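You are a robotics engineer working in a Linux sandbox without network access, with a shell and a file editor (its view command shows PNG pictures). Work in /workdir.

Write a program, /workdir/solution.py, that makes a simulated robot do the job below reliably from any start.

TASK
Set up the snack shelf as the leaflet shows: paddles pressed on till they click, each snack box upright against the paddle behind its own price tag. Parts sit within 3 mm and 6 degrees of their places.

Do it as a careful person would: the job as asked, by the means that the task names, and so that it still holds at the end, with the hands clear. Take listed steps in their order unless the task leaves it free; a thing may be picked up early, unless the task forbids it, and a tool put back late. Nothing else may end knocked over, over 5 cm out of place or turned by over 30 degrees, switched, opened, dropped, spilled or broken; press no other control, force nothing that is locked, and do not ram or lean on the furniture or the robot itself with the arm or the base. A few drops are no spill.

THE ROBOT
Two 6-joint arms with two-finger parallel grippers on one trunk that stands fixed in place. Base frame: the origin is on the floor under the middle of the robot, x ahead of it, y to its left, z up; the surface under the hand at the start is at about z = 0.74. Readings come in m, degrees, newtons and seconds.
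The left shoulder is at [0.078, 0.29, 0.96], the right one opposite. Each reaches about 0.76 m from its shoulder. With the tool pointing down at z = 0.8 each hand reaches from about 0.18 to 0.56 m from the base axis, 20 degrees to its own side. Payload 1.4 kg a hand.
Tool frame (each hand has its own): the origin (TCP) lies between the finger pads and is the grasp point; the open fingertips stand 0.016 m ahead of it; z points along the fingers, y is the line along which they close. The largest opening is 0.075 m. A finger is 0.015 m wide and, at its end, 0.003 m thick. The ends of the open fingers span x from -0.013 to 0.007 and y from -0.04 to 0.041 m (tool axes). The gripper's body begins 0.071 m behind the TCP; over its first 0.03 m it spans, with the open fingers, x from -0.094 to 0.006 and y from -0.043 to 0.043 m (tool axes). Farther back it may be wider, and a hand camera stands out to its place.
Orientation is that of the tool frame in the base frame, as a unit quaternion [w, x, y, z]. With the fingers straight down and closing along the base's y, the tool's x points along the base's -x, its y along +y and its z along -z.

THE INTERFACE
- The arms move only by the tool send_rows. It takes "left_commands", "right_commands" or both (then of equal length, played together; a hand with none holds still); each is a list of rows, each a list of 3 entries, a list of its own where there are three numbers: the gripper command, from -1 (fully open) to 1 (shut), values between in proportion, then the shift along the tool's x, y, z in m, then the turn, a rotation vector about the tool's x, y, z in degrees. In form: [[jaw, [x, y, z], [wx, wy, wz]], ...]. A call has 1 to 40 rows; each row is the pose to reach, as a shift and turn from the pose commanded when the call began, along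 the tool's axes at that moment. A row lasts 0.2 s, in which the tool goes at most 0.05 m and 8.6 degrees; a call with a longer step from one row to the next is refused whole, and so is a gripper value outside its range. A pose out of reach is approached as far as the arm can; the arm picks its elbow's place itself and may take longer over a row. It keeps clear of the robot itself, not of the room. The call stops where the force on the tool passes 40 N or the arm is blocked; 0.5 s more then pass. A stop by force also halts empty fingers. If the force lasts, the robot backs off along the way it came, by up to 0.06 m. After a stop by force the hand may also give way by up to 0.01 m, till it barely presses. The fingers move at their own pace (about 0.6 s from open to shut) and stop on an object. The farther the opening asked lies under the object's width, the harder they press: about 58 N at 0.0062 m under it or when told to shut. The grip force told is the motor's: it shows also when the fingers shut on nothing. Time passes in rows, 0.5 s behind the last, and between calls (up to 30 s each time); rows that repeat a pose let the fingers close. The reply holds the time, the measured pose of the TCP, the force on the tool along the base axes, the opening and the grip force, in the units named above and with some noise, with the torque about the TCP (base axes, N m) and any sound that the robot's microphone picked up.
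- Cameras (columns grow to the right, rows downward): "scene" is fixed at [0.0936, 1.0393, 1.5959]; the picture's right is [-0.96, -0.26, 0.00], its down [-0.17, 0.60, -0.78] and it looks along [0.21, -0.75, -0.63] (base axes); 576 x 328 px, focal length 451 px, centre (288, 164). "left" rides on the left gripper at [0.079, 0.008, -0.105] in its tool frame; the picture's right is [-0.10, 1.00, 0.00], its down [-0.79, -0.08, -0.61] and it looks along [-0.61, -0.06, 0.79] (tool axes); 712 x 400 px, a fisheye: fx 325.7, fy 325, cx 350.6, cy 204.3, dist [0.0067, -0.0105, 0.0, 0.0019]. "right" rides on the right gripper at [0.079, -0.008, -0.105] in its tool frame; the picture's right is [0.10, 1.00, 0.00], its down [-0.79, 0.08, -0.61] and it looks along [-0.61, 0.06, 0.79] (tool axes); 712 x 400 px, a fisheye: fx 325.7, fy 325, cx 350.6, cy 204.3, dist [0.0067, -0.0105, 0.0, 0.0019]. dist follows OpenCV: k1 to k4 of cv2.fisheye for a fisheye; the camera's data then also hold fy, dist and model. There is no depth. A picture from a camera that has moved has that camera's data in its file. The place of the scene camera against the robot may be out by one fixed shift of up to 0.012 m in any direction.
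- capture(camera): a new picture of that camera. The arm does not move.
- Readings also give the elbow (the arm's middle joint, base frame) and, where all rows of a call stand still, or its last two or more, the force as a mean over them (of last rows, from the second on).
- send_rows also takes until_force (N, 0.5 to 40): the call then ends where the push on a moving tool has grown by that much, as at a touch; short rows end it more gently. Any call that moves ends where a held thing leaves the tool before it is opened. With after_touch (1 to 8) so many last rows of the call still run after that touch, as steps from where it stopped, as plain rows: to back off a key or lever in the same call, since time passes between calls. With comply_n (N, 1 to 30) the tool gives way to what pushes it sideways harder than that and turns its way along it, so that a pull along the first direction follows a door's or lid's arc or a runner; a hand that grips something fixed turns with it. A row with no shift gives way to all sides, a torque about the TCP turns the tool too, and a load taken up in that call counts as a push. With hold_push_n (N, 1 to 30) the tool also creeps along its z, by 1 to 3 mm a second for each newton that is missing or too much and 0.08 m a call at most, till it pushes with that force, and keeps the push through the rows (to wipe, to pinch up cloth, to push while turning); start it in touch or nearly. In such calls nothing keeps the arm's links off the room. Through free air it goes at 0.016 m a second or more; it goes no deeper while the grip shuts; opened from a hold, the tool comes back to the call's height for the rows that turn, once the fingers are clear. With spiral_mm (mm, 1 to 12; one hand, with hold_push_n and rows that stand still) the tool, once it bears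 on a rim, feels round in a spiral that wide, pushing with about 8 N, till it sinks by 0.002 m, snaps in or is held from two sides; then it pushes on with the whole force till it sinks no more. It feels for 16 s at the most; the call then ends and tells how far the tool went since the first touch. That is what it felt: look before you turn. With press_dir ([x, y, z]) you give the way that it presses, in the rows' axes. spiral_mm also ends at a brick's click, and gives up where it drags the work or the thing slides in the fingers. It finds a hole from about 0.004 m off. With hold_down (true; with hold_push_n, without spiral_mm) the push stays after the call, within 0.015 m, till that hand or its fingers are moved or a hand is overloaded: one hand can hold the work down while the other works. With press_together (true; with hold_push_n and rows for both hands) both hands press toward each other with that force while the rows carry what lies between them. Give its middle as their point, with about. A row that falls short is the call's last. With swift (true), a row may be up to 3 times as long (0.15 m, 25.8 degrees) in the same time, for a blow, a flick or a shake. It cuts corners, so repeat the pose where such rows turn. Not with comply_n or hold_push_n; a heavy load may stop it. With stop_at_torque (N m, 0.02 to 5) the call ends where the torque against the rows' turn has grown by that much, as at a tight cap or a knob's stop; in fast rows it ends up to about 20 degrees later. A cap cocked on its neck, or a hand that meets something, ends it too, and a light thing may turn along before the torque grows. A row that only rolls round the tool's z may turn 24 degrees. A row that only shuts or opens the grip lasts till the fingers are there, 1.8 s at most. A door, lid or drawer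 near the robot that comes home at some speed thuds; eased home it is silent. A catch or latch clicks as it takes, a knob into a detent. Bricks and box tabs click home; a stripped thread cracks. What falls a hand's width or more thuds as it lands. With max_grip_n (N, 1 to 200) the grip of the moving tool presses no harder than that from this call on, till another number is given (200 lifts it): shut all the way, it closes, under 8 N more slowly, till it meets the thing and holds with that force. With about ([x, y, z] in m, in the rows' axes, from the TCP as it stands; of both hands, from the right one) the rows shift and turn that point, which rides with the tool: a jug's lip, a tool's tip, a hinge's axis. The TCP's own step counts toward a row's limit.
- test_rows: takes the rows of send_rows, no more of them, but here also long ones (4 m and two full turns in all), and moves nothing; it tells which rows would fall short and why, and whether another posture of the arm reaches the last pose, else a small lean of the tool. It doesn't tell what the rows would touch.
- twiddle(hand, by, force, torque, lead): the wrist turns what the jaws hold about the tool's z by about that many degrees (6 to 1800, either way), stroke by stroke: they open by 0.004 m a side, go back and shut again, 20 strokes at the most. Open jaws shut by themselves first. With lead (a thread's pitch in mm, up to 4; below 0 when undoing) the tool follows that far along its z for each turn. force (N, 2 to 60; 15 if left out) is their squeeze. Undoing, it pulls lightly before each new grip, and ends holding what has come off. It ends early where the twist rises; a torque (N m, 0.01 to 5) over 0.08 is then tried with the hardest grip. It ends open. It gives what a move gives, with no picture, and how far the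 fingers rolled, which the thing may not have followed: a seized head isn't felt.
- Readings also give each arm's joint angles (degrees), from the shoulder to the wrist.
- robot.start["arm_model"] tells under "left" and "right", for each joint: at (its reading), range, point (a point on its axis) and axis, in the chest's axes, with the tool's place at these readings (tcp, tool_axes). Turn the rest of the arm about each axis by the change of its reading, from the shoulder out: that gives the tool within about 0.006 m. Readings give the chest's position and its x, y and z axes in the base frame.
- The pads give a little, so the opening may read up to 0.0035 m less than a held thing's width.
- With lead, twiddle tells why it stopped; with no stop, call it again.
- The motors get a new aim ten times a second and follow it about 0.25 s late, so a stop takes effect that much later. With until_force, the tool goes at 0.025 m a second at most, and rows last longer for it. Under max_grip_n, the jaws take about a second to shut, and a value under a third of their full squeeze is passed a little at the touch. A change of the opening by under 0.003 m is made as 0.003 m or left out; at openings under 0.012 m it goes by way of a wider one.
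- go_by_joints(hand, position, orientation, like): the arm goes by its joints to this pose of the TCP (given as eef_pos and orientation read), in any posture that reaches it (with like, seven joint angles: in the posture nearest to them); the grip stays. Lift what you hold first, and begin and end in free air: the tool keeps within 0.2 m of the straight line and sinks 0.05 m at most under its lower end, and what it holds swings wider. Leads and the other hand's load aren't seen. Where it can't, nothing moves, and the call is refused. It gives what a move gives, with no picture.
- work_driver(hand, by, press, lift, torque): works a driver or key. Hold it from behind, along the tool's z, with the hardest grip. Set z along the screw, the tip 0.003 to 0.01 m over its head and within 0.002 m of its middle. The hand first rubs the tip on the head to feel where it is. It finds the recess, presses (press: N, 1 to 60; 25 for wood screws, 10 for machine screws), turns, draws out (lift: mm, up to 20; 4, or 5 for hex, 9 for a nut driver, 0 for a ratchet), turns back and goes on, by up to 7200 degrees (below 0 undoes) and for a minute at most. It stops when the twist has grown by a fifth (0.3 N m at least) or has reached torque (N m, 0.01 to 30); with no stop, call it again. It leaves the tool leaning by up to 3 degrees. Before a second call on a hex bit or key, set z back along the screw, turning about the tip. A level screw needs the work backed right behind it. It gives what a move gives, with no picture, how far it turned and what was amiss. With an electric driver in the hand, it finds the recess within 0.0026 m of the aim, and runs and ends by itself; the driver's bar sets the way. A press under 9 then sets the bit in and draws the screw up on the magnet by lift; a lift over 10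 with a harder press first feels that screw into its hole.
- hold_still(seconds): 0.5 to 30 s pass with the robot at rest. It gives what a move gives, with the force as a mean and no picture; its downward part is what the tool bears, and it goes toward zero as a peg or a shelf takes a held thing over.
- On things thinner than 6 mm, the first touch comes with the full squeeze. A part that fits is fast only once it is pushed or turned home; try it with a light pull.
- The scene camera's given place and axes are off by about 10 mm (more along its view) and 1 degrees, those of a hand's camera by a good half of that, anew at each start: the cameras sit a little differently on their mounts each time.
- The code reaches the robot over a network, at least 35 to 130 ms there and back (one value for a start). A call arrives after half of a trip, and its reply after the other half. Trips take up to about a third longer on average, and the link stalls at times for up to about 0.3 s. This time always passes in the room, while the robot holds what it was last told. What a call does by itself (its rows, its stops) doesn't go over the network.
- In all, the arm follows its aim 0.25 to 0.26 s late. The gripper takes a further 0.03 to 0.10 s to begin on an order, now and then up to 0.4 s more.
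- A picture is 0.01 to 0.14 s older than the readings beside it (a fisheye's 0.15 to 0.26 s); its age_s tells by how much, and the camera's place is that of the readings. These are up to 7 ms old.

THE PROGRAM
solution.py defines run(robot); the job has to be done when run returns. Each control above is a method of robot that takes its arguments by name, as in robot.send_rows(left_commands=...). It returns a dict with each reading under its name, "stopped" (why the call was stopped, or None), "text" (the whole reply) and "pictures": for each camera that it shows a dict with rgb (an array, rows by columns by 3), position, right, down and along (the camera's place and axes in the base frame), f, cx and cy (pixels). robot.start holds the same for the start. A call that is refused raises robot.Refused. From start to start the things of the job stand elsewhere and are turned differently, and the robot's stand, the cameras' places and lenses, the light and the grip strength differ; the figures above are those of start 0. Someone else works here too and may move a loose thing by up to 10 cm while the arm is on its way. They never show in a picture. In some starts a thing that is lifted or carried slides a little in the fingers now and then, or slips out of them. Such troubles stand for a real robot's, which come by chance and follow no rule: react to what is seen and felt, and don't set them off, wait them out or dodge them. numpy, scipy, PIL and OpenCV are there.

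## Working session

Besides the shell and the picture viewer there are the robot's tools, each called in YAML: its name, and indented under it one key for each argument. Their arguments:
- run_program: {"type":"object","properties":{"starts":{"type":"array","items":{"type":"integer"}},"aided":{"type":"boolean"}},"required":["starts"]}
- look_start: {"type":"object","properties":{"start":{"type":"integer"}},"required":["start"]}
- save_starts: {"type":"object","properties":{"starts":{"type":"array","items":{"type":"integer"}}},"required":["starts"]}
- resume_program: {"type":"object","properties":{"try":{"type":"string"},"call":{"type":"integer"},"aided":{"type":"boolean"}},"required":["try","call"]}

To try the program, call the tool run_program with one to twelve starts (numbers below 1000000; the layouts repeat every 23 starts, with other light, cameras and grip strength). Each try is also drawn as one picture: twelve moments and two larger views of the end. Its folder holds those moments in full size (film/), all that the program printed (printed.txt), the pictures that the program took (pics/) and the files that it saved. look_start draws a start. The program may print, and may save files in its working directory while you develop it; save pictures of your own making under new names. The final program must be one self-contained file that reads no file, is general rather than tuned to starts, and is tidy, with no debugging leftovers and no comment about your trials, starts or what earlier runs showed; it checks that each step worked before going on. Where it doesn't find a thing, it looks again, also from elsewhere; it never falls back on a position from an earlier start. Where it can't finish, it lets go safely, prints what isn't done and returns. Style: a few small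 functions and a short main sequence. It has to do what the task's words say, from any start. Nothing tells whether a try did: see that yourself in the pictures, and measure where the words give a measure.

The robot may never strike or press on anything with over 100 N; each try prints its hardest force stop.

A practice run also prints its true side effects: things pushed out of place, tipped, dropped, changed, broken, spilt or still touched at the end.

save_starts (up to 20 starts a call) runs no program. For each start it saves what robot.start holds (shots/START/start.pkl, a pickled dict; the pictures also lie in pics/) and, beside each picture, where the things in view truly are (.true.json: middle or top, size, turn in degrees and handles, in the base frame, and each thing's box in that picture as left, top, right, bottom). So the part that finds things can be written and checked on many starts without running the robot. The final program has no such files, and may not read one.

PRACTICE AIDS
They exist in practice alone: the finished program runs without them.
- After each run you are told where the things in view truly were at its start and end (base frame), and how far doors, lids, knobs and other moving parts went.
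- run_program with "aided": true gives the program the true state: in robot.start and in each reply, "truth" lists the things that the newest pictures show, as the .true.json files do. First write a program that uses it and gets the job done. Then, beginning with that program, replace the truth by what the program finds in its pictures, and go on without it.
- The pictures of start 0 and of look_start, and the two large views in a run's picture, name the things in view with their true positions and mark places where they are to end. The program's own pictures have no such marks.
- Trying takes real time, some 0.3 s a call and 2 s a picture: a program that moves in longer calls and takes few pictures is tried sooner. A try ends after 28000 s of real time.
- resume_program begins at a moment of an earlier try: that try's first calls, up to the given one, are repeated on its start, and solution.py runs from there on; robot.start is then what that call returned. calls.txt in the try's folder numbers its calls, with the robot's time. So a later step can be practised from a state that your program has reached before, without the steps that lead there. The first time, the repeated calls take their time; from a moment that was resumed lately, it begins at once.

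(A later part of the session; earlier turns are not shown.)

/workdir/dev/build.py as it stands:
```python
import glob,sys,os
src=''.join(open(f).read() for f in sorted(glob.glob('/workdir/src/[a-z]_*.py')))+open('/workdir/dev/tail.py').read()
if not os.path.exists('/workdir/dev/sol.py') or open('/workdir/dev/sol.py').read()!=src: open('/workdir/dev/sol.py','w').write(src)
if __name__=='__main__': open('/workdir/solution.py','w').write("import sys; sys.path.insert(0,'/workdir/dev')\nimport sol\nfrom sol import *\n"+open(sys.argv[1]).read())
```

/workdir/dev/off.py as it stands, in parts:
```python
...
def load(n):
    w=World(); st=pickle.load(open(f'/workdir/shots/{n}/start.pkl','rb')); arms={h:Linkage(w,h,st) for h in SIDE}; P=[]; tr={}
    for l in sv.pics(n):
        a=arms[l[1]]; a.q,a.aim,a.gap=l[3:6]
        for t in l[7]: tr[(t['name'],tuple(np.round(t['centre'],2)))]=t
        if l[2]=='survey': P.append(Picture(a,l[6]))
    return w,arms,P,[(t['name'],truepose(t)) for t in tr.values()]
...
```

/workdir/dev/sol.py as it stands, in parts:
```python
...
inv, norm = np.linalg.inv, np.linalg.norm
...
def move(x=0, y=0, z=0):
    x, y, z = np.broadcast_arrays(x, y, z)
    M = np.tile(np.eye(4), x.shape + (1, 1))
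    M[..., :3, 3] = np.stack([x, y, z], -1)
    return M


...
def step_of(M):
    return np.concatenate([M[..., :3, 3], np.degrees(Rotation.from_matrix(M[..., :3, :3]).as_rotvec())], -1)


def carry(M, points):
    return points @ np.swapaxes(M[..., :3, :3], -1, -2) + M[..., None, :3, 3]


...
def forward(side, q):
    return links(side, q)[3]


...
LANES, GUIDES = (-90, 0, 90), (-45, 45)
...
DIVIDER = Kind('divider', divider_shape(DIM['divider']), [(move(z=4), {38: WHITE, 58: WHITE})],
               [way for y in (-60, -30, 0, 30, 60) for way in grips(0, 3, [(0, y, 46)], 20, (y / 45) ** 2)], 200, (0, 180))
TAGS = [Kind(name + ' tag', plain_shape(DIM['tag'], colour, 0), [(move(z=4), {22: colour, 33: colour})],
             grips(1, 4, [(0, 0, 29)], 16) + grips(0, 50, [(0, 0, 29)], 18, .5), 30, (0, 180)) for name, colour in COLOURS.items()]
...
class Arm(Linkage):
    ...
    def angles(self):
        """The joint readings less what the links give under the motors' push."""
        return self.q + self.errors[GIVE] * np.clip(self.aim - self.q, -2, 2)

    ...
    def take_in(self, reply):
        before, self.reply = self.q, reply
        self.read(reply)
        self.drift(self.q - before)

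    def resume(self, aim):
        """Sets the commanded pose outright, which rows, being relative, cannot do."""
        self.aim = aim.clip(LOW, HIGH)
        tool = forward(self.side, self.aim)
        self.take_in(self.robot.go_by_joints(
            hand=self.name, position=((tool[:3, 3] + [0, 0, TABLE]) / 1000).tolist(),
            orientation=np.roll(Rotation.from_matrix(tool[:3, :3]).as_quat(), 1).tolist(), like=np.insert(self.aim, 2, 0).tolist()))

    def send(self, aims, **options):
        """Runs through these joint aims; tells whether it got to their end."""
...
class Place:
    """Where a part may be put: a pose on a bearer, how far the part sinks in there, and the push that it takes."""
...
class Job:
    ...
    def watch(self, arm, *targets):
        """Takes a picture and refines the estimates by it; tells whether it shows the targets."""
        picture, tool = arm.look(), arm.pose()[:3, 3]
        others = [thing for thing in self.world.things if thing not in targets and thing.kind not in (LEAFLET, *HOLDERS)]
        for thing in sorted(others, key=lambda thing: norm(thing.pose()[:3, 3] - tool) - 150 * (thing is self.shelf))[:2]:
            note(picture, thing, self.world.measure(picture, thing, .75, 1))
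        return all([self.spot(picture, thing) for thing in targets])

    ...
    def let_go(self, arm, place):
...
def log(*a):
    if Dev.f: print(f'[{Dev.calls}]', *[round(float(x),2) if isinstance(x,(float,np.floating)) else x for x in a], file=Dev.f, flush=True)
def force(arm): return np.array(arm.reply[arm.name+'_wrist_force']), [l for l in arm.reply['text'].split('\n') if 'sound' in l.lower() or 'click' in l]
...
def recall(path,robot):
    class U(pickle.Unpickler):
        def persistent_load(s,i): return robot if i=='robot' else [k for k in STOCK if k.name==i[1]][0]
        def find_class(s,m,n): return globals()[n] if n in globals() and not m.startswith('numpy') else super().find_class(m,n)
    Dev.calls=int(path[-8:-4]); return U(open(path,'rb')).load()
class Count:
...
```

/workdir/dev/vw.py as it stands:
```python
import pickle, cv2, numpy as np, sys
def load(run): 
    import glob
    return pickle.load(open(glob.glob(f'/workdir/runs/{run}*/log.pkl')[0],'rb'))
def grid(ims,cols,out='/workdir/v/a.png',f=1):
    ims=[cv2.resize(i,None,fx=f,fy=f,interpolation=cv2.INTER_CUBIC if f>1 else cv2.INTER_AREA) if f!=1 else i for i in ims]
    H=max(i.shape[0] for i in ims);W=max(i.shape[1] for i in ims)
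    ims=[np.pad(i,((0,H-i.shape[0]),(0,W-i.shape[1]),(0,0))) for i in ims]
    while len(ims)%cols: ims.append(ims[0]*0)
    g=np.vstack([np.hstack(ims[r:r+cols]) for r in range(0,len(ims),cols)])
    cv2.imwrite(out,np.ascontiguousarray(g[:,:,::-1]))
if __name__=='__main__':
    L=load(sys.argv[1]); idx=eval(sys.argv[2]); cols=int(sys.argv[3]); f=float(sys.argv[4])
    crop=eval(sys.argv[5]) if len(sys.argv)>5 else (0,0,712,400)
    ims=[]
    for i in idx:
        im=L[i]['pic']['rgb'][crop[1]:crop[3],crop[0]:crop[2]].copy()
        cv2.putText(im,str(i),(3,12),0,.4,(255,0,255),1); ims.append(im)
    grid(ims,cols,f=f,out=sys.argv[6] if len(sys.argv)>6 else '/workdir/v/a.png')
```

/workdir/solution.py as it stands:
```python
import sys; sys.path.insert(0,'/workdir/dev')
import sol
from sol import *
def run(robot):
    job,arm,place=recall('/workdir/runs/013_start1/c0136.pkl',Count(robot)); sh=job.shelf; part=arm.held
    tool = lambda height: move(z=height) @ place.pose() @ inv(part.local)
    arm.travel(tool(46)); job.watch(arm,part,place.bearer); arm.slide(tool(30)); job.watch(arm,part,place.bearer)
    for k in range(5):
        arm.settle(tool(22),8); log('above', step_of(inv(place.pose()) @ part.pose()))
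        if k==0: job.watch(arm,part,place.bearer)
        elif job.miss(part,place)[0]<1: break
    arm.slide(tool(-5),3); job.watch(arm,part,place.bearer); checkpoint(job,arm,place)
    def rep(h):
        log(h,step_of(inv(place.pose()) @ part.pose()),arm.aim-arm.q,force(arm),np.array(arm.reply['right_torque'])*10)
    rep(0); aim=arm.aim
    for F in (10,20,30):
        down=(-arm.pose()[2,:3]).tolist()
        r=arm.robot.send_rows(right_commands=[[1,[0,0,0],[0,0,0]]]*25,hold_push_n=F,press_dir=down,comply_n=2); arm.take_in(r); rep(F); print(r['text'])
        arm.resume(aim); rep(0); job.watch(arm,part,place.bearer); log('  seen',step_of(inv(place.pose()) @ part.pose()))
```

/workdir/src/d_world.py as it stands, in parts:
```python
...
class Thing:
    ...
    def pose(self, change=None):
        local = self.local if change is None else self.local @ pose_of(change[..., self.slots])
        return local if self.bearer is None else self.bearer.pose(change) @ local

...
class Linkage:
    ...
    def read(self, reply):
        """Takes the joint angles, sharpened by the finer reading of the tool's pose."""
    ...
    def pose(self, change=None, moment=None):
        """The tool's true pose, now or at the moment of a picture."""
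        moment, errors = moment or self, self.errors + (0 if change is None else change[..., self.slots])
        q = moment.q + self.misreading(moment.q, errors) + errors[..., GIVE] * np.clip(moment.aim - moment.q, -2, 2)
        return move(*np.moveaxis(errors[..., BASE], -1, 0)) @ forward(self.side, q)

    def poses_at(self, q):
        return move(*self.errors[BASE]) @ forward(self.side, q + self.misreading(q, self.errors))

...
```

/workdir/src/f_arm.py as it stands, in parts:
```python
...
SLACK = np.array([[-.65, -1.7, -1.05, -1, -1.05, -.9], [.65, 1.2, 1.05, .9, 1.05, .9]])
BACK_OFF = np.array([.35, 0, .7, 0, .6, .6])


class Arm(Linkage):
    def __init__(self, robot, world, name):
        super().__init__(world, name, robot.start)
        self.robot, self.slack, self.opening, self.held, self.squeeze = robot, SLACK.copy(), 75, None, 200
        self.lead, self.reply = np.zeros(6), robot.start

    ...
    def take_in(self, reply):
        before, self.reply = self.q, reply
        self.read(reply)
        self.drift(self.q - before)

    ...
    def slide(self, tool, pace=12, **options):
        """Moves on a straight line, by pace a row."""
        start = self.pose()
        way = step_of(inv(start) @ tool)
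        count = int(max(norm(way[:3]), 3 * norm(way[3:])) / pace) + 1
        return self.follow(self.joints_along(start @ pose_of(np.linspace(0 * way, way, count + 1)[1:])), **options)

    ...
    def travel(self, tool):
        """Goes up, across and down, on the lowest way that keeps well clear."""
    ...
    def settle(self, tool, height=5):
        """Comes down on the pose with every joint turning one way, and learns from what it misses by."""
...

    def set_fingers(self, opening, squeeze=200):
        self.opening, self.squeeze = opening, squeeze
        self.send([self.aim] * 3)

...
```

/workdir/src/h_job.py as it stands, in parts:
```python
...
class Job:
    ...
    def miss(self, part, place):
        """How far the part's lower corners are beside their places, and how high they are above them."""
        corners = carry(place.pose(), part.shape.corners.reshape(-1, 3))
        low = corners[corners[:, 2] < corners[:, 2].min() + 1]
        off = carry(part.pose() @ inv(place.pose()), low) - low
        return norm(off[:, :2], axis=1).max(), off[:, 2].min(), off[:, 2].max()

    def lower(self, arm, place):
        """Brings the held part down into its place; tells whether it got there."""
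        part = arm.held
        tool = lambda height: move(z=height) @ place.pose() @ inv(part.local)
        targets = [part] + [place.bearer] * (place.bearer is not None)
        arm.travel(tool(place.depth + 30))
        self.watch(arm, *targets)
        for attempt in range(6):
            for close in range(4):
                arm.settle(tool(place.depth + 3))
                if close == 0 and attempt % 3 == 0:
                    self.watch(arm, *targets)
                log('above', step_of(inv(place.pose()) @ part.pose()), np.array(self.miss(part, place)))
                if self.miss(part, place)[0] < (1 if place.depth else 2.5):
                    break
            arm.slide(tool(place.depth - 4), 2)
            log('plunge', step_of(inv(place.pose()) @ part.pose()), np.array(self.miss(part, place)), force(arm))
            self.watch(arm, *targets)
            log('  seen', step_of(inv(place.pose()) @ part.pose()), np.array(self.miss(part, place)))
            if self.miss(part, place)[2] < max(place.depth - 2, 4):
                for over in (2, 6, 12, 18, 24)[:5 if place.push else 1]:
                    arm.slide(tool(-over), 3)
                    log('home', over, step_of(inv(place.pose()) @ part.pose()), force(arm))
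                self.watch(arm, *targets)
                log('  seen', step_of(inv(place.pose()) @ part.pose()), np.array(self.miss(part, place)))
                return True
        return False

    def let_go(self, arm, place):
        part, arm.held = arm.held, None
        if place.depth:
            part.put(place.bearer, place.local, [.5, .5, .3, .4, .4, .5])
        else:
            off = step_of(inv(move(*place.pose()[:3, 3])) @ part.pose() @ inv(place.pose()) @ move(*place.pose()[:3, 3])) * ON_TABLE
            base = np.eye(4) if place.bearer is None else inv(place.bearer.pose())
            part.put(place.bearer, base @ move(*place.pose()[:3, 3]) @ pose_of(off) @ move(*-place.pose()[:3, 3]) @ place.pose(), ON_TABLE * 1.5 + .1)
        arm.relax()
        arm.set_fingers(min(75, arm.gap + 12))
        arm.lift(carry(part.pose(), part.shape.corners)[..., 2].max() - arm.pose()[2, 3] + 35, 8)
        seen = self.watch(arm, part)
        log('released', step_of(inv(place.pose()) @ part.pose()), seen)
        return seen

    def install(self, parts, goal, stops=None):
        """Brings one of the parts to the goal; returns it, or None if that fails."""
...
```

```bash
cd /workdir; ./lg 016 0 999 "fit |settle" | head -50; grep -v "^left\|^chest" runs/016_start1/printed.txt | cut -c1-300 | head -50
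```

```text
[141] above [-1.1 -1.3 23.7 -0.1 0.1 0.3]
[143] above [ 2.6 -2.4 17. -0.5 -0.4 -0.1]
[144] above [ 0.3 -1.3 18.6 -0.3 -0.4 0.2]
[145] above [ 0.6 0.9 20.7 0.1 -0.2 0. ]
[146] above [ 0.6 -1.6 16.9 -0.4 -0.2 0.3]
[148] CHECKPOINT
[148] 0 [ 0.4 1. 2.2 0.6 0.4 -0.8] [ 0.3 2.3 -0.3 -0.8 0.6 0.6] ([-4., -5., 4.]) [-1.1 1.2 1.1]
[149] 10 [-0.5 1.7 0.8 3.2 -0.4 -2.5] [-0.3 1. -0.1 1.8 -2.4 1.3] ([-10. , -9.5, 12.9]) [-2.4 4. 2.3]
[150] 0 [-0.2 2.5 2.9 3.2 -0.4 -2.6] [-0.3 1. 0.4 1.4 -2.5 1.3] ([-5.8, -6.6, 3.8]) [-0.1 1.5 0.3]
[151] seen [-0.5 2. 2. 3. -0.4 -2.6]
[152] 20 [-0.9 4.3 -0.4 5.3 1.2 -3.5] [-0.4 2. -4.6 8.4 -3.9 1.5] ([-2.2, 2.3, 13.3]) [-3.6 2.4 0.7]
[153] 0 [-1.2 6.3 3.7 3.9 1. -3. ] [-0.1 1.3 -0.9 3.9 -2.5 1.1] ([-5.7, -7.8, 0.9]) [-1. -2.5 -0.2]
[154] seen [-0.5 0.8 2.5 -1.3 0.6 -2.8]
[155] 30 [-1.2 -1.6 -1.9 0.2 0.3 -3.6] [-0.6 1.2 -2.8 7.3 -4.5 1.6] ([-6.5, -2.4, 12.6]) [-3.1 -1.9 0.5]
[156] 0 [-1. 1. 2.8 -0.6 0.1 -3.2] [-0.3 0.7 -0.2 4.3 -3.5 1.5] ([-3.5, -3.7, 1.7]) [-1.1 -2.8 -0.1]
[157] seen [-0.7 1. 2.4 -0.3 0.4 -2.5]
time_s: 254.8
right_eef_pos: [0.568, 0.1488, 0.827]
right_orientation: [0.568, 0.001, 0.822, -0.025]
right_wrist_force: [-10.0, -9.5, 12.9]
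right_mean force: [-8.76, -8.11, 9.55]
right_torque: [-0.24, 0.4, 0.23]
right_finger_gap: 0.0531
right_gripper_force: 50.9
right_joint angles: [51.1, 77.3, 0.0, 38.2, 7.1, 139.0, 23.3]
right_elbow: [0.2337, -0.0839, 1.018]
right joints allow a turn about the tool's z of: [90.0, -20.0]
time_s: 261.7
right_eef_pos: [0.5696, 0.1474, 0.826]
right_orientation: [0.586, 0.019, 0.81, -0.019]
right_wrist_force: [-2.2, 2.3, 13.3]
right_mean force: [-8.16, -6.4, 12.82]
right_torque: [-0.36, 0.24, 0.07]
right_finger_gap: 0.0529
right_gripper_force: 50.1
right_joint angles: [51.3, 76.3, 0.0, 42.7, 0.5, 140.5, 23.1]
right_elbow: [0.2331, -0.0839, 1.0219]
right joints allow a turn about the tool's z of: [90.0, -40.0]
time_s: 268.6
right_eef_pos: [0.57, 0.1481, 0.8259]
right_orientation: [0.586, 0.018, 0.81, -0.023]
right_wrist_force: [-6.5, -2.4, 12.6]
right_mean force: [-7.23, -5.66, 11.46]
right_torque: [-0.31, -0.19, 0.05]
right_finger_gap: 0.0529
right_gripper_force: 51.3
right_joint angles: [51.4, 77.2, 0.0, 41.0, 1.6, 141.1, 23.0]
right_elbow: [0.2329, -0.0831, 1.0191]
right joints allow a turn about the tool's z of: [90.0, -30.0]
```

```bash
cd /workdir/dev; cat > x4.py <<'E'
def run(robot):
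    job,arm,place=recall('/workdir/runs/016_start1/c0148.pkl',Count(robot)); sh=job.shelf; part=arm.held
    def rep(h):
        log(h,step_of(inv(place.pose()) @ part.pose()),arm.aim-arm.q,force(arm),np.array(arm.reply['right_torque'])*10)
    aim=arm.aim
    for F in (25,25,25,25):
        down=(-arm.pose()[2,:3]).tolist()
        r=arm.robot.send_rows(right_commands=[[1,[0,0,0],[0,0,0]]]*25,hold_push_n=F,press_dir=down,comply_n=2); arm.take_in(r); rep(F); print(list(r))
    arm.resume(aim); rep(0); job.watch(arm,part,place.bearer); log('  seen',step_of(inv(place.pose()) @ part.pose()))
E
python3 build.py x4.py
```

```text
(no output)
```

resume_program:
  try: "016_start1"
  call: 148

```text
start 1: the program ran to its end; ended at 273 s after 6 calls; force stops 0; side effects: snack paddle1 is still touched; picture: runs/017_start1/film.png
truly, at the start (base frame, m): spare snack shelf middle [0.52, 0.057, 0.775], turned -89.0 degrees; lane divider middle [0.485, -0.143, 0.775], turned -76.0 degrees; lane divider middle [0.495, -0.186, 0.775], turned -76.0 degrees; pusher track middle [0.312, 0.31, 0.755], turned 159.0 degrees; yellow price tag middle [0.401, -0.265, 0.761], turned -74.0 degrees; yellow oat bites box middle [0.447, 0.505, 0.787], turned -98.0 degrees; pusher track middle [0.54, 0.285, 0.755], turned -105.0 degrees; red price tag middle [0.332, -0.285, 0.761], turned -74.0 degrees; red raisins box middle [0.554, 0.52, 0.787], turned 153.0 degrees; pusher track middle [0.597, 0.404, 0.755], turned -104.0 degrees; green price tag middle [0.366, -0.275, 0.761], turned -74.0 degrees; green apple chips box middle [0.331, -0.382, 0.787], turned -155.0 degrees; pusher paddle middle [0.67, -0.322, 0.777], turned -59.0 degrees; pusher paddle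 middle [0.467, -0.309, 0.777], turned -102.0 degrees; pusher paddle middle [0.533, -0.304, 0.777], turned -85.0 degrees; tag block middle [0.366, -0.275, 0.747], turned -74.0 degrees
truly, at the end (base frame, m): spare snack shelf middle [0.52, 0.057, 0.775], turned -90.0 degrees; lane divider middle [0.485, -0.143, 0.775], turned -76.0 degrees; lane divider middle [0.495, -0.186, 0.775], turned -76.0 degrees; pusher track middle [0.295, 0.061, 0.755], turned -60.0 degrees; yellow price tag middle [0.401, -0.265, 0.761], turned -74.0 degrees; yellow oat bites box middle [0.447, 0.505, 0.787], turned -98.0 degrees; pusher track middle [0.524, 0.146, 0.772], turned -89.0 degrees; red price tag middle [0.332, -0.285, 0.761], turned -74.0 degrees; red raisins box middle [0.554, 0.52, 0.787], turned 153.0 degrees; pusher track middle [0.525, 0.057, 0.767], turned -89.0 degrees; green price tag middle [0.366, -0.275, 0.761], turned -74.0 degrees; green apple chips box middle [0.331, -0.382, 0.787], turned -155.0 degrees; pusher paddle middle [0.587, 0.147, 0.805], turned -91.0 degrees; pusher paddle middle [0.467, -0.309, 0.777], turned -102.0 degrees; pusher paddle middle [0.533, -0.304, 0.777], turned -85.0 degrees; snack shelf leaflet middle [0.763, 0.053, 0.873], turned -98.0 degrees
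['stopped', 'text', 'time_s', 'left_eef_pos', 'left_orientation', 'left_wrist_force', 'left_mean force', 'left_torque', 'left_finger_gap', 'left_gripper_force', 'left_joint angles', 'left_elbow', 'right_eef_pos', 'right_orientation', 'right_wrist_force', 'right_mean force', 'right_torque', 'right_finger_gap', 'right_gripper_force', 'right_joint angles', 'right_elbow', "right joints allow a turn about the tool's z of", 'chest position', 'chest axes', 'pictures']
['stopped', 'text', 'time_s', 'left_eef_pos', 'left_orientation', 'left_wrist_force', 'left_mean force', 'left_torque', 'left_finger_gap', 'left_gripper_force', 'left_joint angles', 'left_elbow', 'right_eef_pos', 'right_orientation', 'right_wrist_force', 'right_mean force', 'right_torque', 'right_finger_gap', 'right_gripper_force', 'right_joint angles', 'right_elbow', "right joints allow a turn about the tool's z of", 'chest position', 'chest axes', 'heard', 'stops so far', 'stopped in row 25 (right hand)', 'pictures']
['stopped', 'text', 'time_s', 'left_eef_pos', 'left_orientation', 'left_wrist_force', 'left_mean force', 'left_torque', 'left_finger_gap', 'left_gripper_force', 'left_joint angles', 'left_elbow', 'right_eef_pos', 'right_orientation', 'right_wrist_force', 'right_mean force', 'right_torque', 'right_finger_gap', 'right_gripper_force', 'right_joint angles', 'right_elbow', "right joints allow a turn about the tool's z of", 'chest position', 'chest axes', 'stops so far', 'pictures']
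['stopped', 'text', 'time_s', 'left_eef_pos', 'left_orientation', 'left_wrist_force', 'left_mean force', 'left_torque', 'left_finger_gap', 'left_gripper_force', 'left_joint angles', 'left_elbow', 'right_eef_pos', 'right_orientation', 'right_wrist_force', 'right_mean force', 'right_torque', 'right_finger_gap', 'right_gripper_force', 'right_joint angles', 'right_elbow', "right joints allow a turn about the tool's z of", 'chest position', 'chest axes', 'stops so far', 'stopped in row 25 (right hand)', 'pictures']
```

```bash
cd /workdir; ./lg 017 0 999 "fit |settle" | head -50; head -1 runs/017_start1/printed.txt | cut -c1-900
```

```text
[149] 25 [ 0.5 6.6 -0.7 4.6 1.2 -3.4] [-0.1 1.5 -2.8 6.1 -3. 1. ] ([-12.9, -13.4, 12.9]) [-3.4 -5.2 4.3]
[150] text heard: snap / stops so far: 1 / stopped in row 25 (right hand): the arm was blocked; the commanded pose is now the measured one
[150] 25 [-0.7 4.8 3.2 6. 5.6 -4.3] [ -0.1 5.7 -12.1 13.5 -2.8 -1.1] ([-0.5, -1.1, 0.7]) [-0.4 0.6 0.3]
[151] text stops so far: 1
[151] 25 [ 1.5 7.4 0.8 5.1 2.7 -3.9] [ 0. 3. -6.1 8.7 -2.9 0.3] ([-9.3, -8.8, 11.7]) [-3.2 -1.9 2.7]
[152] text stops so far: 2 / stopped in row 25 (right hand): the arm was blocked; the commanded pose is now the measured one
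[152] 25 [-0.1 6.1 4.3 6.6 7.4 -4.7] [ 0.1 6.8 -15. 16.4 -2.6 -1.8] ([0.4, 0.1, 0.3]) [-0.4 0.6 0. ]
[153] text stops so far: 2
[153] 0 [-2.7 6.2 4.9 3.4 2.6 -3.1] [ 0.1 2.1 -1.8 3.5 -1.6 -0.3] ([ -8.9, -12. , 1.7]) [ 0.9 -3.2 -0.8]
[154] seen [-7.8 8.3 3.2 3.8 2.6 0.1]
['stopped', 'text', 'time_s', 'left_eef_pos', 'left_orientation', 'left_wrist_force', 'left_mean force', 'left_torque', 'left_finger_gap', 'left_gripper_force', 'left_joint angles', 'left_elbow', 'right_eef_pos', 'right_orientation', 'right_wrist_force', 'right_mean force', 'right_torque', 'right_finger_gap', 'right_gripper_force', 'right_joint angles', 'right_elbow', "right joints allow a turn about the tool's z of", 'chest position', 'chest axes', 'pictures']
```

```bash
cd /workdir/dev; cat > k2.py <<'E'
from off import *
np.set_printoptions(precision=2,suppress=True,linewidth=190)
for r in '014','015':
    for q,aim,F,T in pickle.load(open(f'/workdir/runs/{r}_start1/R.pkl','rb')):
        M=forward(-1,q); J=[]
        for i in range(6):
            N=forward(-1,q+np.eye(6)[i]*.01); J.append(np.r_[(N[:3,3]-M[:3,3])/1000,Rotation.from_matrix(N[:3,:3]@M[:3,:3].T).as_rotvec()]/np.radians(.01))
        print(aim-q, -np.array(J)@np.r_[F,T], F)
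print(q); print(np.array(J))
E
OMP_NUM_THREADS=1 python3 k2.py
```

```text
[ 0.34  1.48  0.37 -1.32  1.05  0.36] [ 1.04  0.18 -0.82 -1.   -0.72  0.4 ] [-4.5, -6.3, 1.8]
[ 0.31  1.52  0.51 -1.81  1.06  0.37] [ 0.8   0.62 -0.26 -0.6  -0.54  0.35] [-2.7, -4.2, 2.1]
[ 0.31  1.13  0.78 -1.89  1.02  0.36] [ 0.72  0.99  0.03 -0.44 -0.51  0.32] [-2.4, -3.8, 2.6]
[ 0.28  1.6   0.74 -1.85  1.02  0.35] [ 0.22  1.23  0.43 -0.13 -0.26  0.25] [-1.2, -1.7, 2.6]
[ 0.29  1.63  0.82 -1.75  0.94  0.38] [ 0.24  1.72  0.75  0.01 -0.3   0.21] [-1.1, -1.6, 3.3]
[ 0.18  1.24  1.21 -1.57 -0.12  0.26] [-1.16  2.73  2.14  1.04  0.41 -0.05] [2.5, 4.4, 3.5]
[ 0.14  1.83  1.05 -1.89 -0.31  0.26] [-0.88  2.87  2.13  0.97  0.26 -0.07] [2.0, 3.5, 3.9]
[ 0.06  2.81  0.94 -2.49 -0.81  0.46] [-0.14  3.87  2.06  0.48 -0.37  0.14] [-1.3, -0.9, 6.7]
[-0.23  3.54  0.82 -2.41 -2.13  0.96] [-0.1   3.82  1.23 -0.34 -0.93  0.36] [-6.5, -5.6, 8.1]
[-0.53  4.72  0.49 -1.58 -3.43  1.95] [-0.28  4.88  0.68 -1.28 -1.8   0.76] [-14.7, -12.9, 12.1]
[-0.87  5.68  0.6  -1.27 -5.17  2.98] [-0.79  6.99  2.07 -0.69 -1.95  0.85] [-15.1, -12.5, 15.3]
[ 0.29  2.52 -0.2  -1.19 -1.18  0.56] [ 0.38  2.62  0.76 -0.32 -0.84  0.36] [-4.5, -4.8, 5.6]
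[ 0.1   4.12  0.97  1.27 -2.68  0.66] [ 1.03  4.35  1.35 -0.38 -1.43  0.48] [-6.7, -8.0, 9.1]
[-0.03  5.81  1.86  3.89 -4.18  0.93] [ 0.9   6.9   2.65 -0.04 -1.75  0.53] [-8.3, -9.3, 13.5]
[-0.01 -0.09  0.29 -0.13 -0.12  0.03] [-0.35  0.71  0.53  0.22  0.18 -0.05] [0.5, 1.1, 1.0]
[-0.15  1.51  0.31  0.61 -3.97  0.96] [-0.42  2.15  1.14  0.28 -0.3   0.06] [-1.4, -0.2, 3.7]
[ 50.98  76.69  38.5    7.61 138.    23.4 ]
[[-0.45  0.51  0.    0.   -0.    1.  ]
 [-0.08 -0.1  -0.65 -0.78  0.63  0.  ]
 [-0.12 -0.15 -0.39 -0.78  0.63 -0.  ]
 [-0.09 -0.11 -0.14 -0.78  0.63 -0.  ]
 [ 0.04 -0.15  0.06 -0.34 -0.42 -0.84]
 [ 0.    0.04 -0.    0.93 -0.03 -0.36]]
```

```bash
cd /workdir/dev
cat > x4.py <<'E'
def run(robot):
    job,arm,place=recall('/workdir/runs/016_start1/c0148.pkl',Count(robot)); sh=job.shelf; part=arm.held
    def rep(h):
        log(h,step_of(inv(place.pose()) @ part.pose()),arm.aim-arm.q,force(arm),np.array(arm.reply['right_torque'])*10)
    q0=arm.angles(); aim0=arm.aim; rep(0)
    p=inv(arm.pose())@part.pose()@move(0,3,0); J=np.array([((arm.poses_at(q0+np.eye(6)[i]*.01)@p)[2,3]-(arm.poses_at(q0)@p)[2,3])/.01 for i in range(6)])*180/np.pi/1000
    K=np.array([80,80,80,10,10,10]); per=np.degrees(-J/K); log('per',per*10)
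    for F in (3,6):
        aim=q0+per*F; arm.send([(aim+arm.aim)/2,aim,aim,aim]); rep(F)
    for F in (9,12,15,18,21,24,27,30):
        aim=q0+per*F; low=q0+per*4; arm.send([*np.linspace(low,aim,5)[1:],aim,aim,aim,aim,*np.linspace(aim,low,5),low,low]); rep(F)
        if 'heard' in arm.reply: break
    arm.send([q0]*3); rep(0); job.watch(arm,part,place.bearer); log('  seen',step_of(inv(place.pose()) @ part.pose()))
    job.let_go(arm,place)
E
python3 build.py x4.py
```

```text
(no output)
```

resume_program:
  try: "016_start1"
  call: 148

```text
start 1: the program ran to its end; ended at 277 s after 13 calls; force stops 0; side effects: none; picture: runs/018_start1/film.png
truly, at the start (base frame, m): spare snack shelf middle [0.52, 0.057, 0.775], turned -89.0 degrees; lane divider middle [0.485, -0.143, 0.775], turned -76.0 degrees; lane divider middle [0.495, -0.186, 0.775], turned -76.0 degrees; pusher track middle [0.312, 0.31, 0.755], turned 159.0 degrees; yellow price tag middle [0.401, -0.265, 0.761], turned -74.0 degrees; yellow oat bites box middle [0.447, 0.505, 0.787], turned -98.0 degrees; pusher track middle [0.54, 0.285, 0.755], turned -105.0 degrees; red price tag middle [0.332, -0.285, 0.761], turned -74.0 degrees; red raisins box middle [0.554, 0.52, 0.787], turned 153.0 degrees; pusher track middle [0.597, 0.404, 0.755], turned -104.0 degrees; green price tag middle [0.366, -0.275, 0.761], turned -74.0 degrees; green apple chips box middle [0.331, -0.382, 0.787], turned -155.0 degrees; pusher paddle middle [0.67, -0.322, 0.777], turned -59.0 degrees; pusher paddle middle [0.467, -0.309, 0.777], turned -102.0 degrees; pusher paddle middle [0.533, -0.304, 0.777], turned -85.0 degrees; tag block middle [0.366, -0.275, 0.747], turned -74.0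 degrees
truly, at the end (base frame, m): spare snack shelf middle [0.52, 0.057, 0.775], turned -89.0 degrees; lane divider middle [0.485, -0.143, 0.775], turned -76.0 degrees; lane divider middle [0.495, -0.186, 0.775], turned -76.0 degrees; pusher track middle [0.295, 0.061, 0.755], turned -60.0 degrees; yellow price tag middle [0.401, -0.265, 0.761], turned -74.0 degrees; yellow oat bites box middle [0.447, 0.505, 0.787], turned -98.0 degrees; pusher track middle [0.524, 0.146, 0.767], turned -89.0 degrees; red price tag middle [0.332, -0.285, 0.761], turned -74.0 degrees; red raisins box middle [0.554, 0.52, 0.787], turned 153.0 degrees; pusher track middle [0.525, 0.057, 0.767], turned -89.0 degrees; green price tag middle [0.366, -0.275, 0.761], turned -74.0 degrees; green apple chips box middle [0.331, -0.382, 0.787], turned -155.0 degrees; pusher paddle middle [0.585, 0.147, 0.804], turned -90.0 degrees; pusher paddle middle [0.467, -0.309, 0.777], turned -102.0 degrees; pusher paddle middle [0.533, -0.304, 0.777], turned -85.0 degrees; snack shelf leaflet middle [0.763, 0.053, 0.873], turned -98.0 degrees
```

```bash
cd /workdir; ./lg 018 0 999 "settle" | head -50
```

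```text
[148] 0 [ 0.4 1. 2.2 0.6 0.4 -0.8] [ 0.3 2.3 -0.3 -0.8 0.6 0.6] ([-4., -5., 4.]) [-1.1 1.2 1.1]
[148] per [-0. 4.8 3. 9.5 -3.6 -0.1]
[149] 3 [ 1.3 2.1 3.3 0.8 0.4 -1. ] [ 0.1 1.6 0.5 3. -1. -0. ] ([1.2, 1.8, 2.1]) [ 0.4 -1.3 -0.4]
[150] 6 [ 1.4 1.2 2.9 0.7 0.1 -0.9] [ 0. 3. 1.5 5.6 -1.9 0.1] ([-4.1, -4.8, 5.9]) [ 0.7 -2.4 0.2]
[151] 9 [ 1.2 0.9 3.4 0.7 0.2 -0.9] [-0. 2.1 0.7 3.8 -1.4 0. ] ([3.2, 4.6, 3.8]) [-0.2 -0.9 0.1]
[152] 12 [ 0.8 1.3 3.8 0.7 0.2 -1. ] [-0. 1.7 1.7 3.1 -1.5 -0. ] ([-10.4, -12.4, 4.3]) [ 0.6 -2.3 -0.4]
[153] 15 [ 1.1 1.2 3.9 0.7 0.2 -1. ] [-0. 1.8 1.5 3.2 -1.4 0. ] ([2.8, 2.4, 4.1]) [-0.3 -0.4 0.2]
[154] 18 [ 1. 1.8 4. 0.7 0.2 -1. ] [ 0. 1.5 2.1 2.8 -1.5 -0. ] ([-2.7, -2. , 4.5]) [ 0.4 -1.1 -0.2]
[155] text heard: snap
[155] 21 [ 1.7 1.3 2.4 0.9 0.2 -1.2] [-0. 1.9 0.7 4.1 -1.7 -0. ] ([6.5, 8.4, 3.5]) [0.4 1.7 0.7]
[156] 0 [ 0.8 1.2 2.3 0.8 0.3 -1.1] [-0. -0.2 0.3 -0. -0.4 -0.1] ([2.2, 3.8, 0.5]) [1. 1.3 0.2]
[157] fit shelf 0.89 n205 s1.9
[157] fit track 0.74 n78 s1.5
[157] fit paddle 0.77 n78 s0.5
[157] fit track 0.56 n77 s0.8
[157] seen [ 0.6 1. 1.1 0.8 0.2 -1. ]
[161] fit shelf 0.88 n157 s1.4
[161] fit track 0.00 n0 s0.0
[161] fit paddle 0.86 n74 s1.3
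[161] released [ 0.1 0.3 0.2 -0.2 -0.1 -0.1] True
```

```bash
cd /workdir
python3 - <<'E'
import json,glob
seen={}
for f in glob.glob('shots/[0-3]/pics/*.true.json'):
    d=json.load(open(f)); d=d if isinstance(d,list) else d.get('things',d)
    for t in d:
        if t['name'] not in seen: seen[t['name']]=t
for k,t in seen.items(): print({a:b for a,b in t.items() if a not in('box',)})
E
```

```text
{'name': 'spare snack shelf', 'centre': [0.529, -0.057, 0.775], 'size': [0.274, 0.188, 0.07], 'yaw': -94.0, 'tilt': 0, 'foot_top_z': [0.74, 0.81]}
{'name': 'lane divider', 'centre': [0.492, -0.234, 0.775], 'size': [0.003, 0.168, 0.062], 'yaw': -91.0, 'tilt': 0, 'foot_top_z': [0.744, 0.806]}
{'name': 'pusher track', 'centre': [0.331, 0.062, 0.755], 'size': [0.042, 0.16, 0.03], 'yaw': -131.0, 'tilt': 0, 'foot_top_z': [0.74, 0.77]}
{'name': 'yellow price tag', 'centre': [0.374, -0.333, 0.761], 'size': [0.05, 0.004, 0.034], 'yaw': -53.0, 'tilt': 0, 'foot_top_z': [0.744, 0.778]}
{'name': 'yellow oat bites box', 'centre': [0.439, 0.408, 0.787], 'size': [0.066, 0.036, 0.095], 'yaw': -69.0, 'tilt': 0, 'foot_top_z': [0.74, 0.835]}
{'name': 'red price tag', 'centre': [0.316, -0.376, 0.761], 'size': [0.05, 0.004, 0.034], 'yaw': -53.0, 'tilt': 0, 'foot_top_z': [0.744, 0.778]}
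{'name': 'red raisins box', 'centre': [0.449, 0.304, 0.787], 'size': [0.066, 0.036, 0.095], 'yaw': -106.0, 'tilt': 0, 'foot_top_z': [0.74, 0.835]}
{'name': 'green price tag', 'centre': [0.345, -0.354, 0.761], 'size': [0.05, 0.004, 0.034], 'yaw': -53.0, 'tilt': 0, 'foot_top_z': [0.744, 0.778]}
{'name': 'green apple chips box', 'centre': [0.46, -0.436, 0.787], 'size': [0.066, 0.036, 0.095], 'yaw': -115.0, 'tilt': 0, 'foot_top_z': [0.74, 0.835]}
{'name': 'pusher paddle', 'centre': [0.669, -0.333, 0.777], 'size': [0.054, 0.026, 0.075], 'yaw': -83.0, 'tilt': 0, 'foot_top_z': [0.74, 0.815]}
{'name': 'tag block', 'centre': [0.345, -0.354, 0.747], 'size': [0.068, 0.096, 0.014], 'yaw': -53.0, 'tilt': 0, 'foot_top_z': [0.74, 0.754]}
```

```bash
cd /workdir; python3 - <<'E'
import re
s=open('src/f_arm.py').read()
s=s.replace("""BACK_OFF = np.array([.35, 0, .7, 0, .6, .6])
""","""BACK_OFF = np.array([.35, 0, .7, 0, .6, .6])
STIFFNESS = np.radians([80, 80, 80, 10, 10, 10])  # N m for each degree of lead
""")
s=s.replace("""    def set_fingers(self""","""    def lead_for(self, point, force):
        \"\"\"The lead at which a point that rides with the tool pushes with this force.\"\"\"
        places = carry(self.poses_at(self.angles() + np.eye(7, 6, -1) * .01) @ inv(self.pose()), point[None])[:, 0]
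        return np.degrees((places[1:] - places[0]) @ force) / 10 / STIFFNESS

    def press(self, point, force):
        \"\"\"Pushes the point straight down and eases off again; tells whether something clicked.\"\"\"
        forces = [*np.linspace(3, force, 5), *[force] * 3, *np.linspace(force, 3, 5), 2, 2]
        self.lead = np.zeros(6)
        self.send(self.angles() + np.outer(forces, self.lead_for(point, [0, 0, -1])))
        return self.clicked

    def set_fingers(self""")
s=s.replace("""        before, self.reply = self.q, reply
""","""        before, self.reply = self.q, reply
        self.clicked |= any(word in str(reply.get('heard')) for word in ('snap', 'click'))
""")
s=s.replace("self.lead, self.reply = np.zeros(6), robot.start","self.lead, self.reply, self.clicked = np.zeros(6), robot.start, False")
open('src/f_arm.py','w').write(s)
s=open('src/h_job.py').read()
a=s.index("    def lower(self"); b=s.index("    def let_go")
s=s[:a]+'''    def lower(self, arm, place):
        """Brings the held part down into its place; tells whether it got there."""
        part = arm.held
        tool = lambda height: move(z=height) @ place.pose() @ inv(part.local)
        off = lambda: step_of(inv(place.pose()) @ part.pose())
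        targets = [part] + [place.bearer] * (place.bearer is not None)
        arm.travel(tool(place.depth + 30))
        self.watch(arm, *targets)
        for attempt in range(9):
            for close in range(4):
                arm.settle(tool(place.depth + 6))
                if close == 0 and attempt % 3 == 0:
                    self.watch(arm, *targets)
                log('above', off(), np.array(self.miss(part, place)))
                if self.miss(part, place)[0] < (1.2 if place.depth else 2.5):
                    break
            arm.slide(tool(place.depth - 9), 2)
            log('plunge', off(), np.array(self.miss(part, place)), force(arm))
            if attempt % 3 == 0 or self.miss(part, place)[2] < place.depth:
                self.watch(arm, *targets)
                log('  seen', off(), np.array(self.miss(part, place)))
            if self.miss(part, place)[2] < max(place.depth - 3, 4):
                arm.slide(tool(-6), 3)
                log('home', off(), force(arm))
                self.watch(arm, *targets)
                log('  seen', off(), np.array(self.miss(part, place)))
                if self.miss(part, place)[2] < 5:
                    return self.seat(arm, place)
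        return False

    def seat(self, arm, place):
        """Pushes the held part home; one that takes a firm push has to click."""
        arm.clicked = False
        return not place.push or any(arm.press(carry(place.pose(), np.array([[0, 3, 0]]))[0], force) for force in (14, 19, 24, 29, 34))

'''+s[b:]
open('src/h_job.py','w').write(s)
E
cd dev; cat > x4.py <<'E'
def run(robot):
    job,arm,place=recall('/workdir/runs/016_start1/c0148.pkl',Count(robot)); sh=job.shelf; part=arm.held
    for a in job.arms: a.clicked=False
    log('seat',job.seat(arm,place)); job.let_go(arm,place)
    ds=list(job.stock[DIVIDER])
    for x in GUIDES:
        d=job.install(ds,Place(sh,move(x,5,12.5),36.5))
        if not d: return
        ds.remove(d)
    for x,k in zip(LANES,TAGS):
        if not job.install(job.stock[k],Place(sh,move(x,-87,13),17),[Place(sh,move(o,-87,13),17) for o in LANES if o>x]): return
E
python3 build.py x4.py
```

```text
(no output)
```

resume_program:
  try: "016_start1"
  call: 148

```text
start 1: the program ran to its end; ended at 449 s after 106 calls; force stops 0; side effects: snack tag1 is still touched; picture: runs/019_start1/film.png
truly, at the start (base frame, m): spare snack shelf middle [0.52, 0.057, 0.775], turned -89.0 degrees; lane divider middle [0.485, -0.143, 0.775], turned -76.0 degrees; lane divider middle [0.495, -0.186, 0.775], turned -76.0 degrees; pusher track middle [0.312, 0.31, 0.755], turned 159.0 degrees; yellow price tag middle [0.401, -0.265, 0.761], turned -74.0 degrees; yellow oat bites box middle [0.447, 0.505, 0.787], turned -98.0 degrees; pusher track middle [0.54, 0.285, 0.755], turned -105.0 degrees; red price tag middle [0.332, -0.285, 0.761], turned -74.0 degrees; red raisins box middle [0.554, 0.52, 0.787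], turned 153.0 degrees; pusher track middle [0.597, 0.404, 0.755], turned -104.0 degrees; green price tag middle [0.366, -0.275, 0.761], turned -74.0 degrees; green apple chips box middle [0.331, -0.382, 0.787], turned -155.0 degrees; pusher paddle middle [0.67, -0.322, 0.777], turned -59.0 degrees; pusher paddle middle [0.467, -0.309, 0.777], turned -102.0 degrees; pusher paddle middle [0.533, -0.304, 0.777], turned -85.0 degrees; tag block middle [0.366, -0.275, 0.747], turned -74.0 degrees
truly, at the end (base frame, m): spare snack shelf middle [0.52, 0.057, 0.775], turned -89.0 degrees; lane divider middle [0.526, 0.012, 0.783], turned -89.0 degrees; lane divider middle [0.525, 0.102, 0.783], turned -89.0 degrees; pusher track middle [0.295, 0.061, 0.755], turned -60.0 degrees; yellow price tag middle [0.432, 0.152, 0.786], turned -88.0 degrees; yellow oat bites box middle [0.447, 0.505, 0.787], turned -98.0 degrees; pusher track middle [0.523, 0.146, 0.767], turned -90.0 degrees; red price tag middle [0.332, -0.282, 0.761], turned -72.0 degrees; red raisins box middle [0.554, 0.52, 0.787], turned 153.0 degrees; pusher track middle [0.525, 0.057, 0.767], turned -89.0 degrees; green price tag middle [0.366, -0.271, 0.761], turned -72.0 degrees; green apple chips box middle [0.331, -0.382, 0.787], turned -155.0 degrees; pusher paddle middle [0.584, 0.147, 0.804], turned -90.0 degrees; pusher paddle middle [0.467, -0.309, 0.777], turned -102.0 degrees; pusher paddle middle [0.533, -0.304, 0.777], turned -85.0 degrees; tag block middle [0.366, -0.271, 0.747], turned -72.0 degrees
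```

```bash
cd /workdir; ./lg 019 0 999 "settle|fit " | head -90
```

```text
[151] text heard: snap / stops so far: 1 / stopped in row 11 (right hand): the arm was blocked; the commanded pose is now the measured one
[151] STOP stopped in row 11 (right hand): the arm was blocked; the commanded pose is now the measured one
[152] text stops so far: 1
[152] seat True
[153] text stops so far: 1
[154] text stops so far: 1
[155] text stops so far: 1
[156] released [ 0.1 0. 0.3 -0.1 0. -0. ] True
[156] PLAN divider 4.0 right 3 to [522.8 102.9 12.4]
[157] text stops so far: 1
[158] text stops so far: 1
[160] text stops so far: 1
[161] hover miss [-2.7 -0.9 0.8 0.4 -0.3 0.4]
[162] text stops so far: 1
[163] text stops so far: 1
[163] grip [-0.2 -1.4 -1. 0.1 -0.4 -0.2] 2.1 51.2
[164] text stops so far: 1
[165] CHECKPOINT
[166] text stops so far: 1
[168] text stops so far: 1
[169] above [-0.3 2.9 37.8 0.3 0.2 0.2] [ 2.8 37.3 38.3]
[170] text stops so far: 1
[170] above [ 0.4 1.7 43.6 0.1 0. 0.1] [ 1.7 43.5 43.8]
[171] text stops so far: 1
[171] above [-0.6 1.2 41.3 0.3 0. 0.1] [ 1.3 40.8 41.8]
[172] text stops so far: 1
[172] above [-0.4 1.7 44.4 0.4 0.1 0. ] [ 1.6 43.9 44.9]
[173] text stops so far: 1
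[173] plunge [ 0.5 2.1 27.7 0.1 0.4 0. ] [ 2.1 27.5 27.9] ([-2.6, -1.7, 2.5])
[174] seen [-0.5 1.3 27.1 0.1 0.5 0.1] [ 1.3 26.9 27.2]
[175] text stops so far: 1
[175] home [-0.5 0.7 1.7 0.2 0.2 0.1] ([-1.5, -0.3, 5.6])
[176] seen [ 0.6 1.1 1.2 0.3 -0. -0. ] [1.3 0.8 1.6]
[177] text stops so far: 1
[178] text stops so far: 1
[179] text stops so far: 1
[180] released [ 0.7 -0. 0.1 -0. 0.2 -0.1] True
[180] PLAN divider 2.1 right 3 to [524.6 12.7 12.5]
[181] text stops so far: 1
[182] text stops so far: 1
[184] text stops so far: 1
[185] hover miss [-5.3 0.3 0.5 0.6 -0.8 0.2]
[186] text stops so far: 1
[187] hover miss [-2.4 -0.9 0.1 0.5 -0.3 0.1]
[188] text stops so far: 1
[189] text stops so far: 1
[189] grip [-1.2 -1.3 -0.7 0.2 -0.3 0.1] 2.1 50.9
[190] text stops so far: 1
[191] CHECKPOINT
[192] text stops so far: 1
[194] text stops so far: 1
[195] above [-1.6 0.2 44.6 0.2 -0.1 -0. ] [ 1.6 44.4 44.9]
[196] text stops so far: 1
[196] above [ 1.2 0.5 41.6 -0.1 -0.1 0. ] [ 1.3 41.5 41.8]
[197] text stops so far: 1
[197] above [-1.7 0.2 38.4 0.2 0.1 0.1] [ 1.8 38. 38.7]
[198] text stops so far: 1
[198] above [ 1. 0.5 44.3 0.2 0. 0.4] [ 1.7 44. 44.6]
[199] text stops so far: 1
[199] plunge [ 0.9 0.5 29.7 0. 0. -0.2] [ 1.4 29.7 29.8] ([-2.6, -1.1, 2.9])
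[200] seen [-0.4 -0. 29.5 -0.1 0. -0.3] [ 0.8 29.4 29.6]
[201] text stops so far: 1
[201] home [-0.1 -0.2 0.4 0.1 -0.1 -0.1] ([-1.3, 1.7, 4.7])
[202] seen [ 0. -0.2 0.4 0.1 -0. 0.2] [0.4 0.3 0.4]
[203] text stops so far: 1
[204] text stops so far: 1
[205] text stops so far: 1
[206] released [ 0.1 -0. 0. -0.1 -0. 0.2] True
[206] PLAN yellow tag 8.0 left 4 to [431.4 146.5 13.2]
[207] text stops so far: 1
[208] text stops so far: 1
[210] text stops so far: 1
[211] hover miss [-1.7 10.5 -7.3 -0.9 0.4 -2. ]
[212] text stops so far: 1
[213] hover miss [-3.2 6.3 -3.7 -0.2 -0. -1.4]
[214] text stops so far: 1
[215] hover miss [ 2.2 3.3 -3.3 -0.3 0.6 -1.1]
[216] text stops so far: 1
[217] text stops so far: 1
[217] grip [-2.7 -2.8 1.7 0.4 -0.5 1. ] 3.2 31.5
[218] text stops so far: 1
[219] CHECKPOINT
[220] text stops so far: 1
[222] text stops so far: 1
[223] above [ 0.9 -1.2 19.3 0.6 0.3 -1.9] [ 2.3 19.1 19.4]
[224] text stops so far: 1
[224] above [ 1.3 -0.6 19.4 0.5 -0.5 -0.1] [ 1.5 19.2 19.6]
[225] text stops so far: 1
[225] above [ 0.9 2.2 19. 0.9 -0.2 0.1] [ 2.4 18.8 19.1]
[226] text stops so far: 1
```

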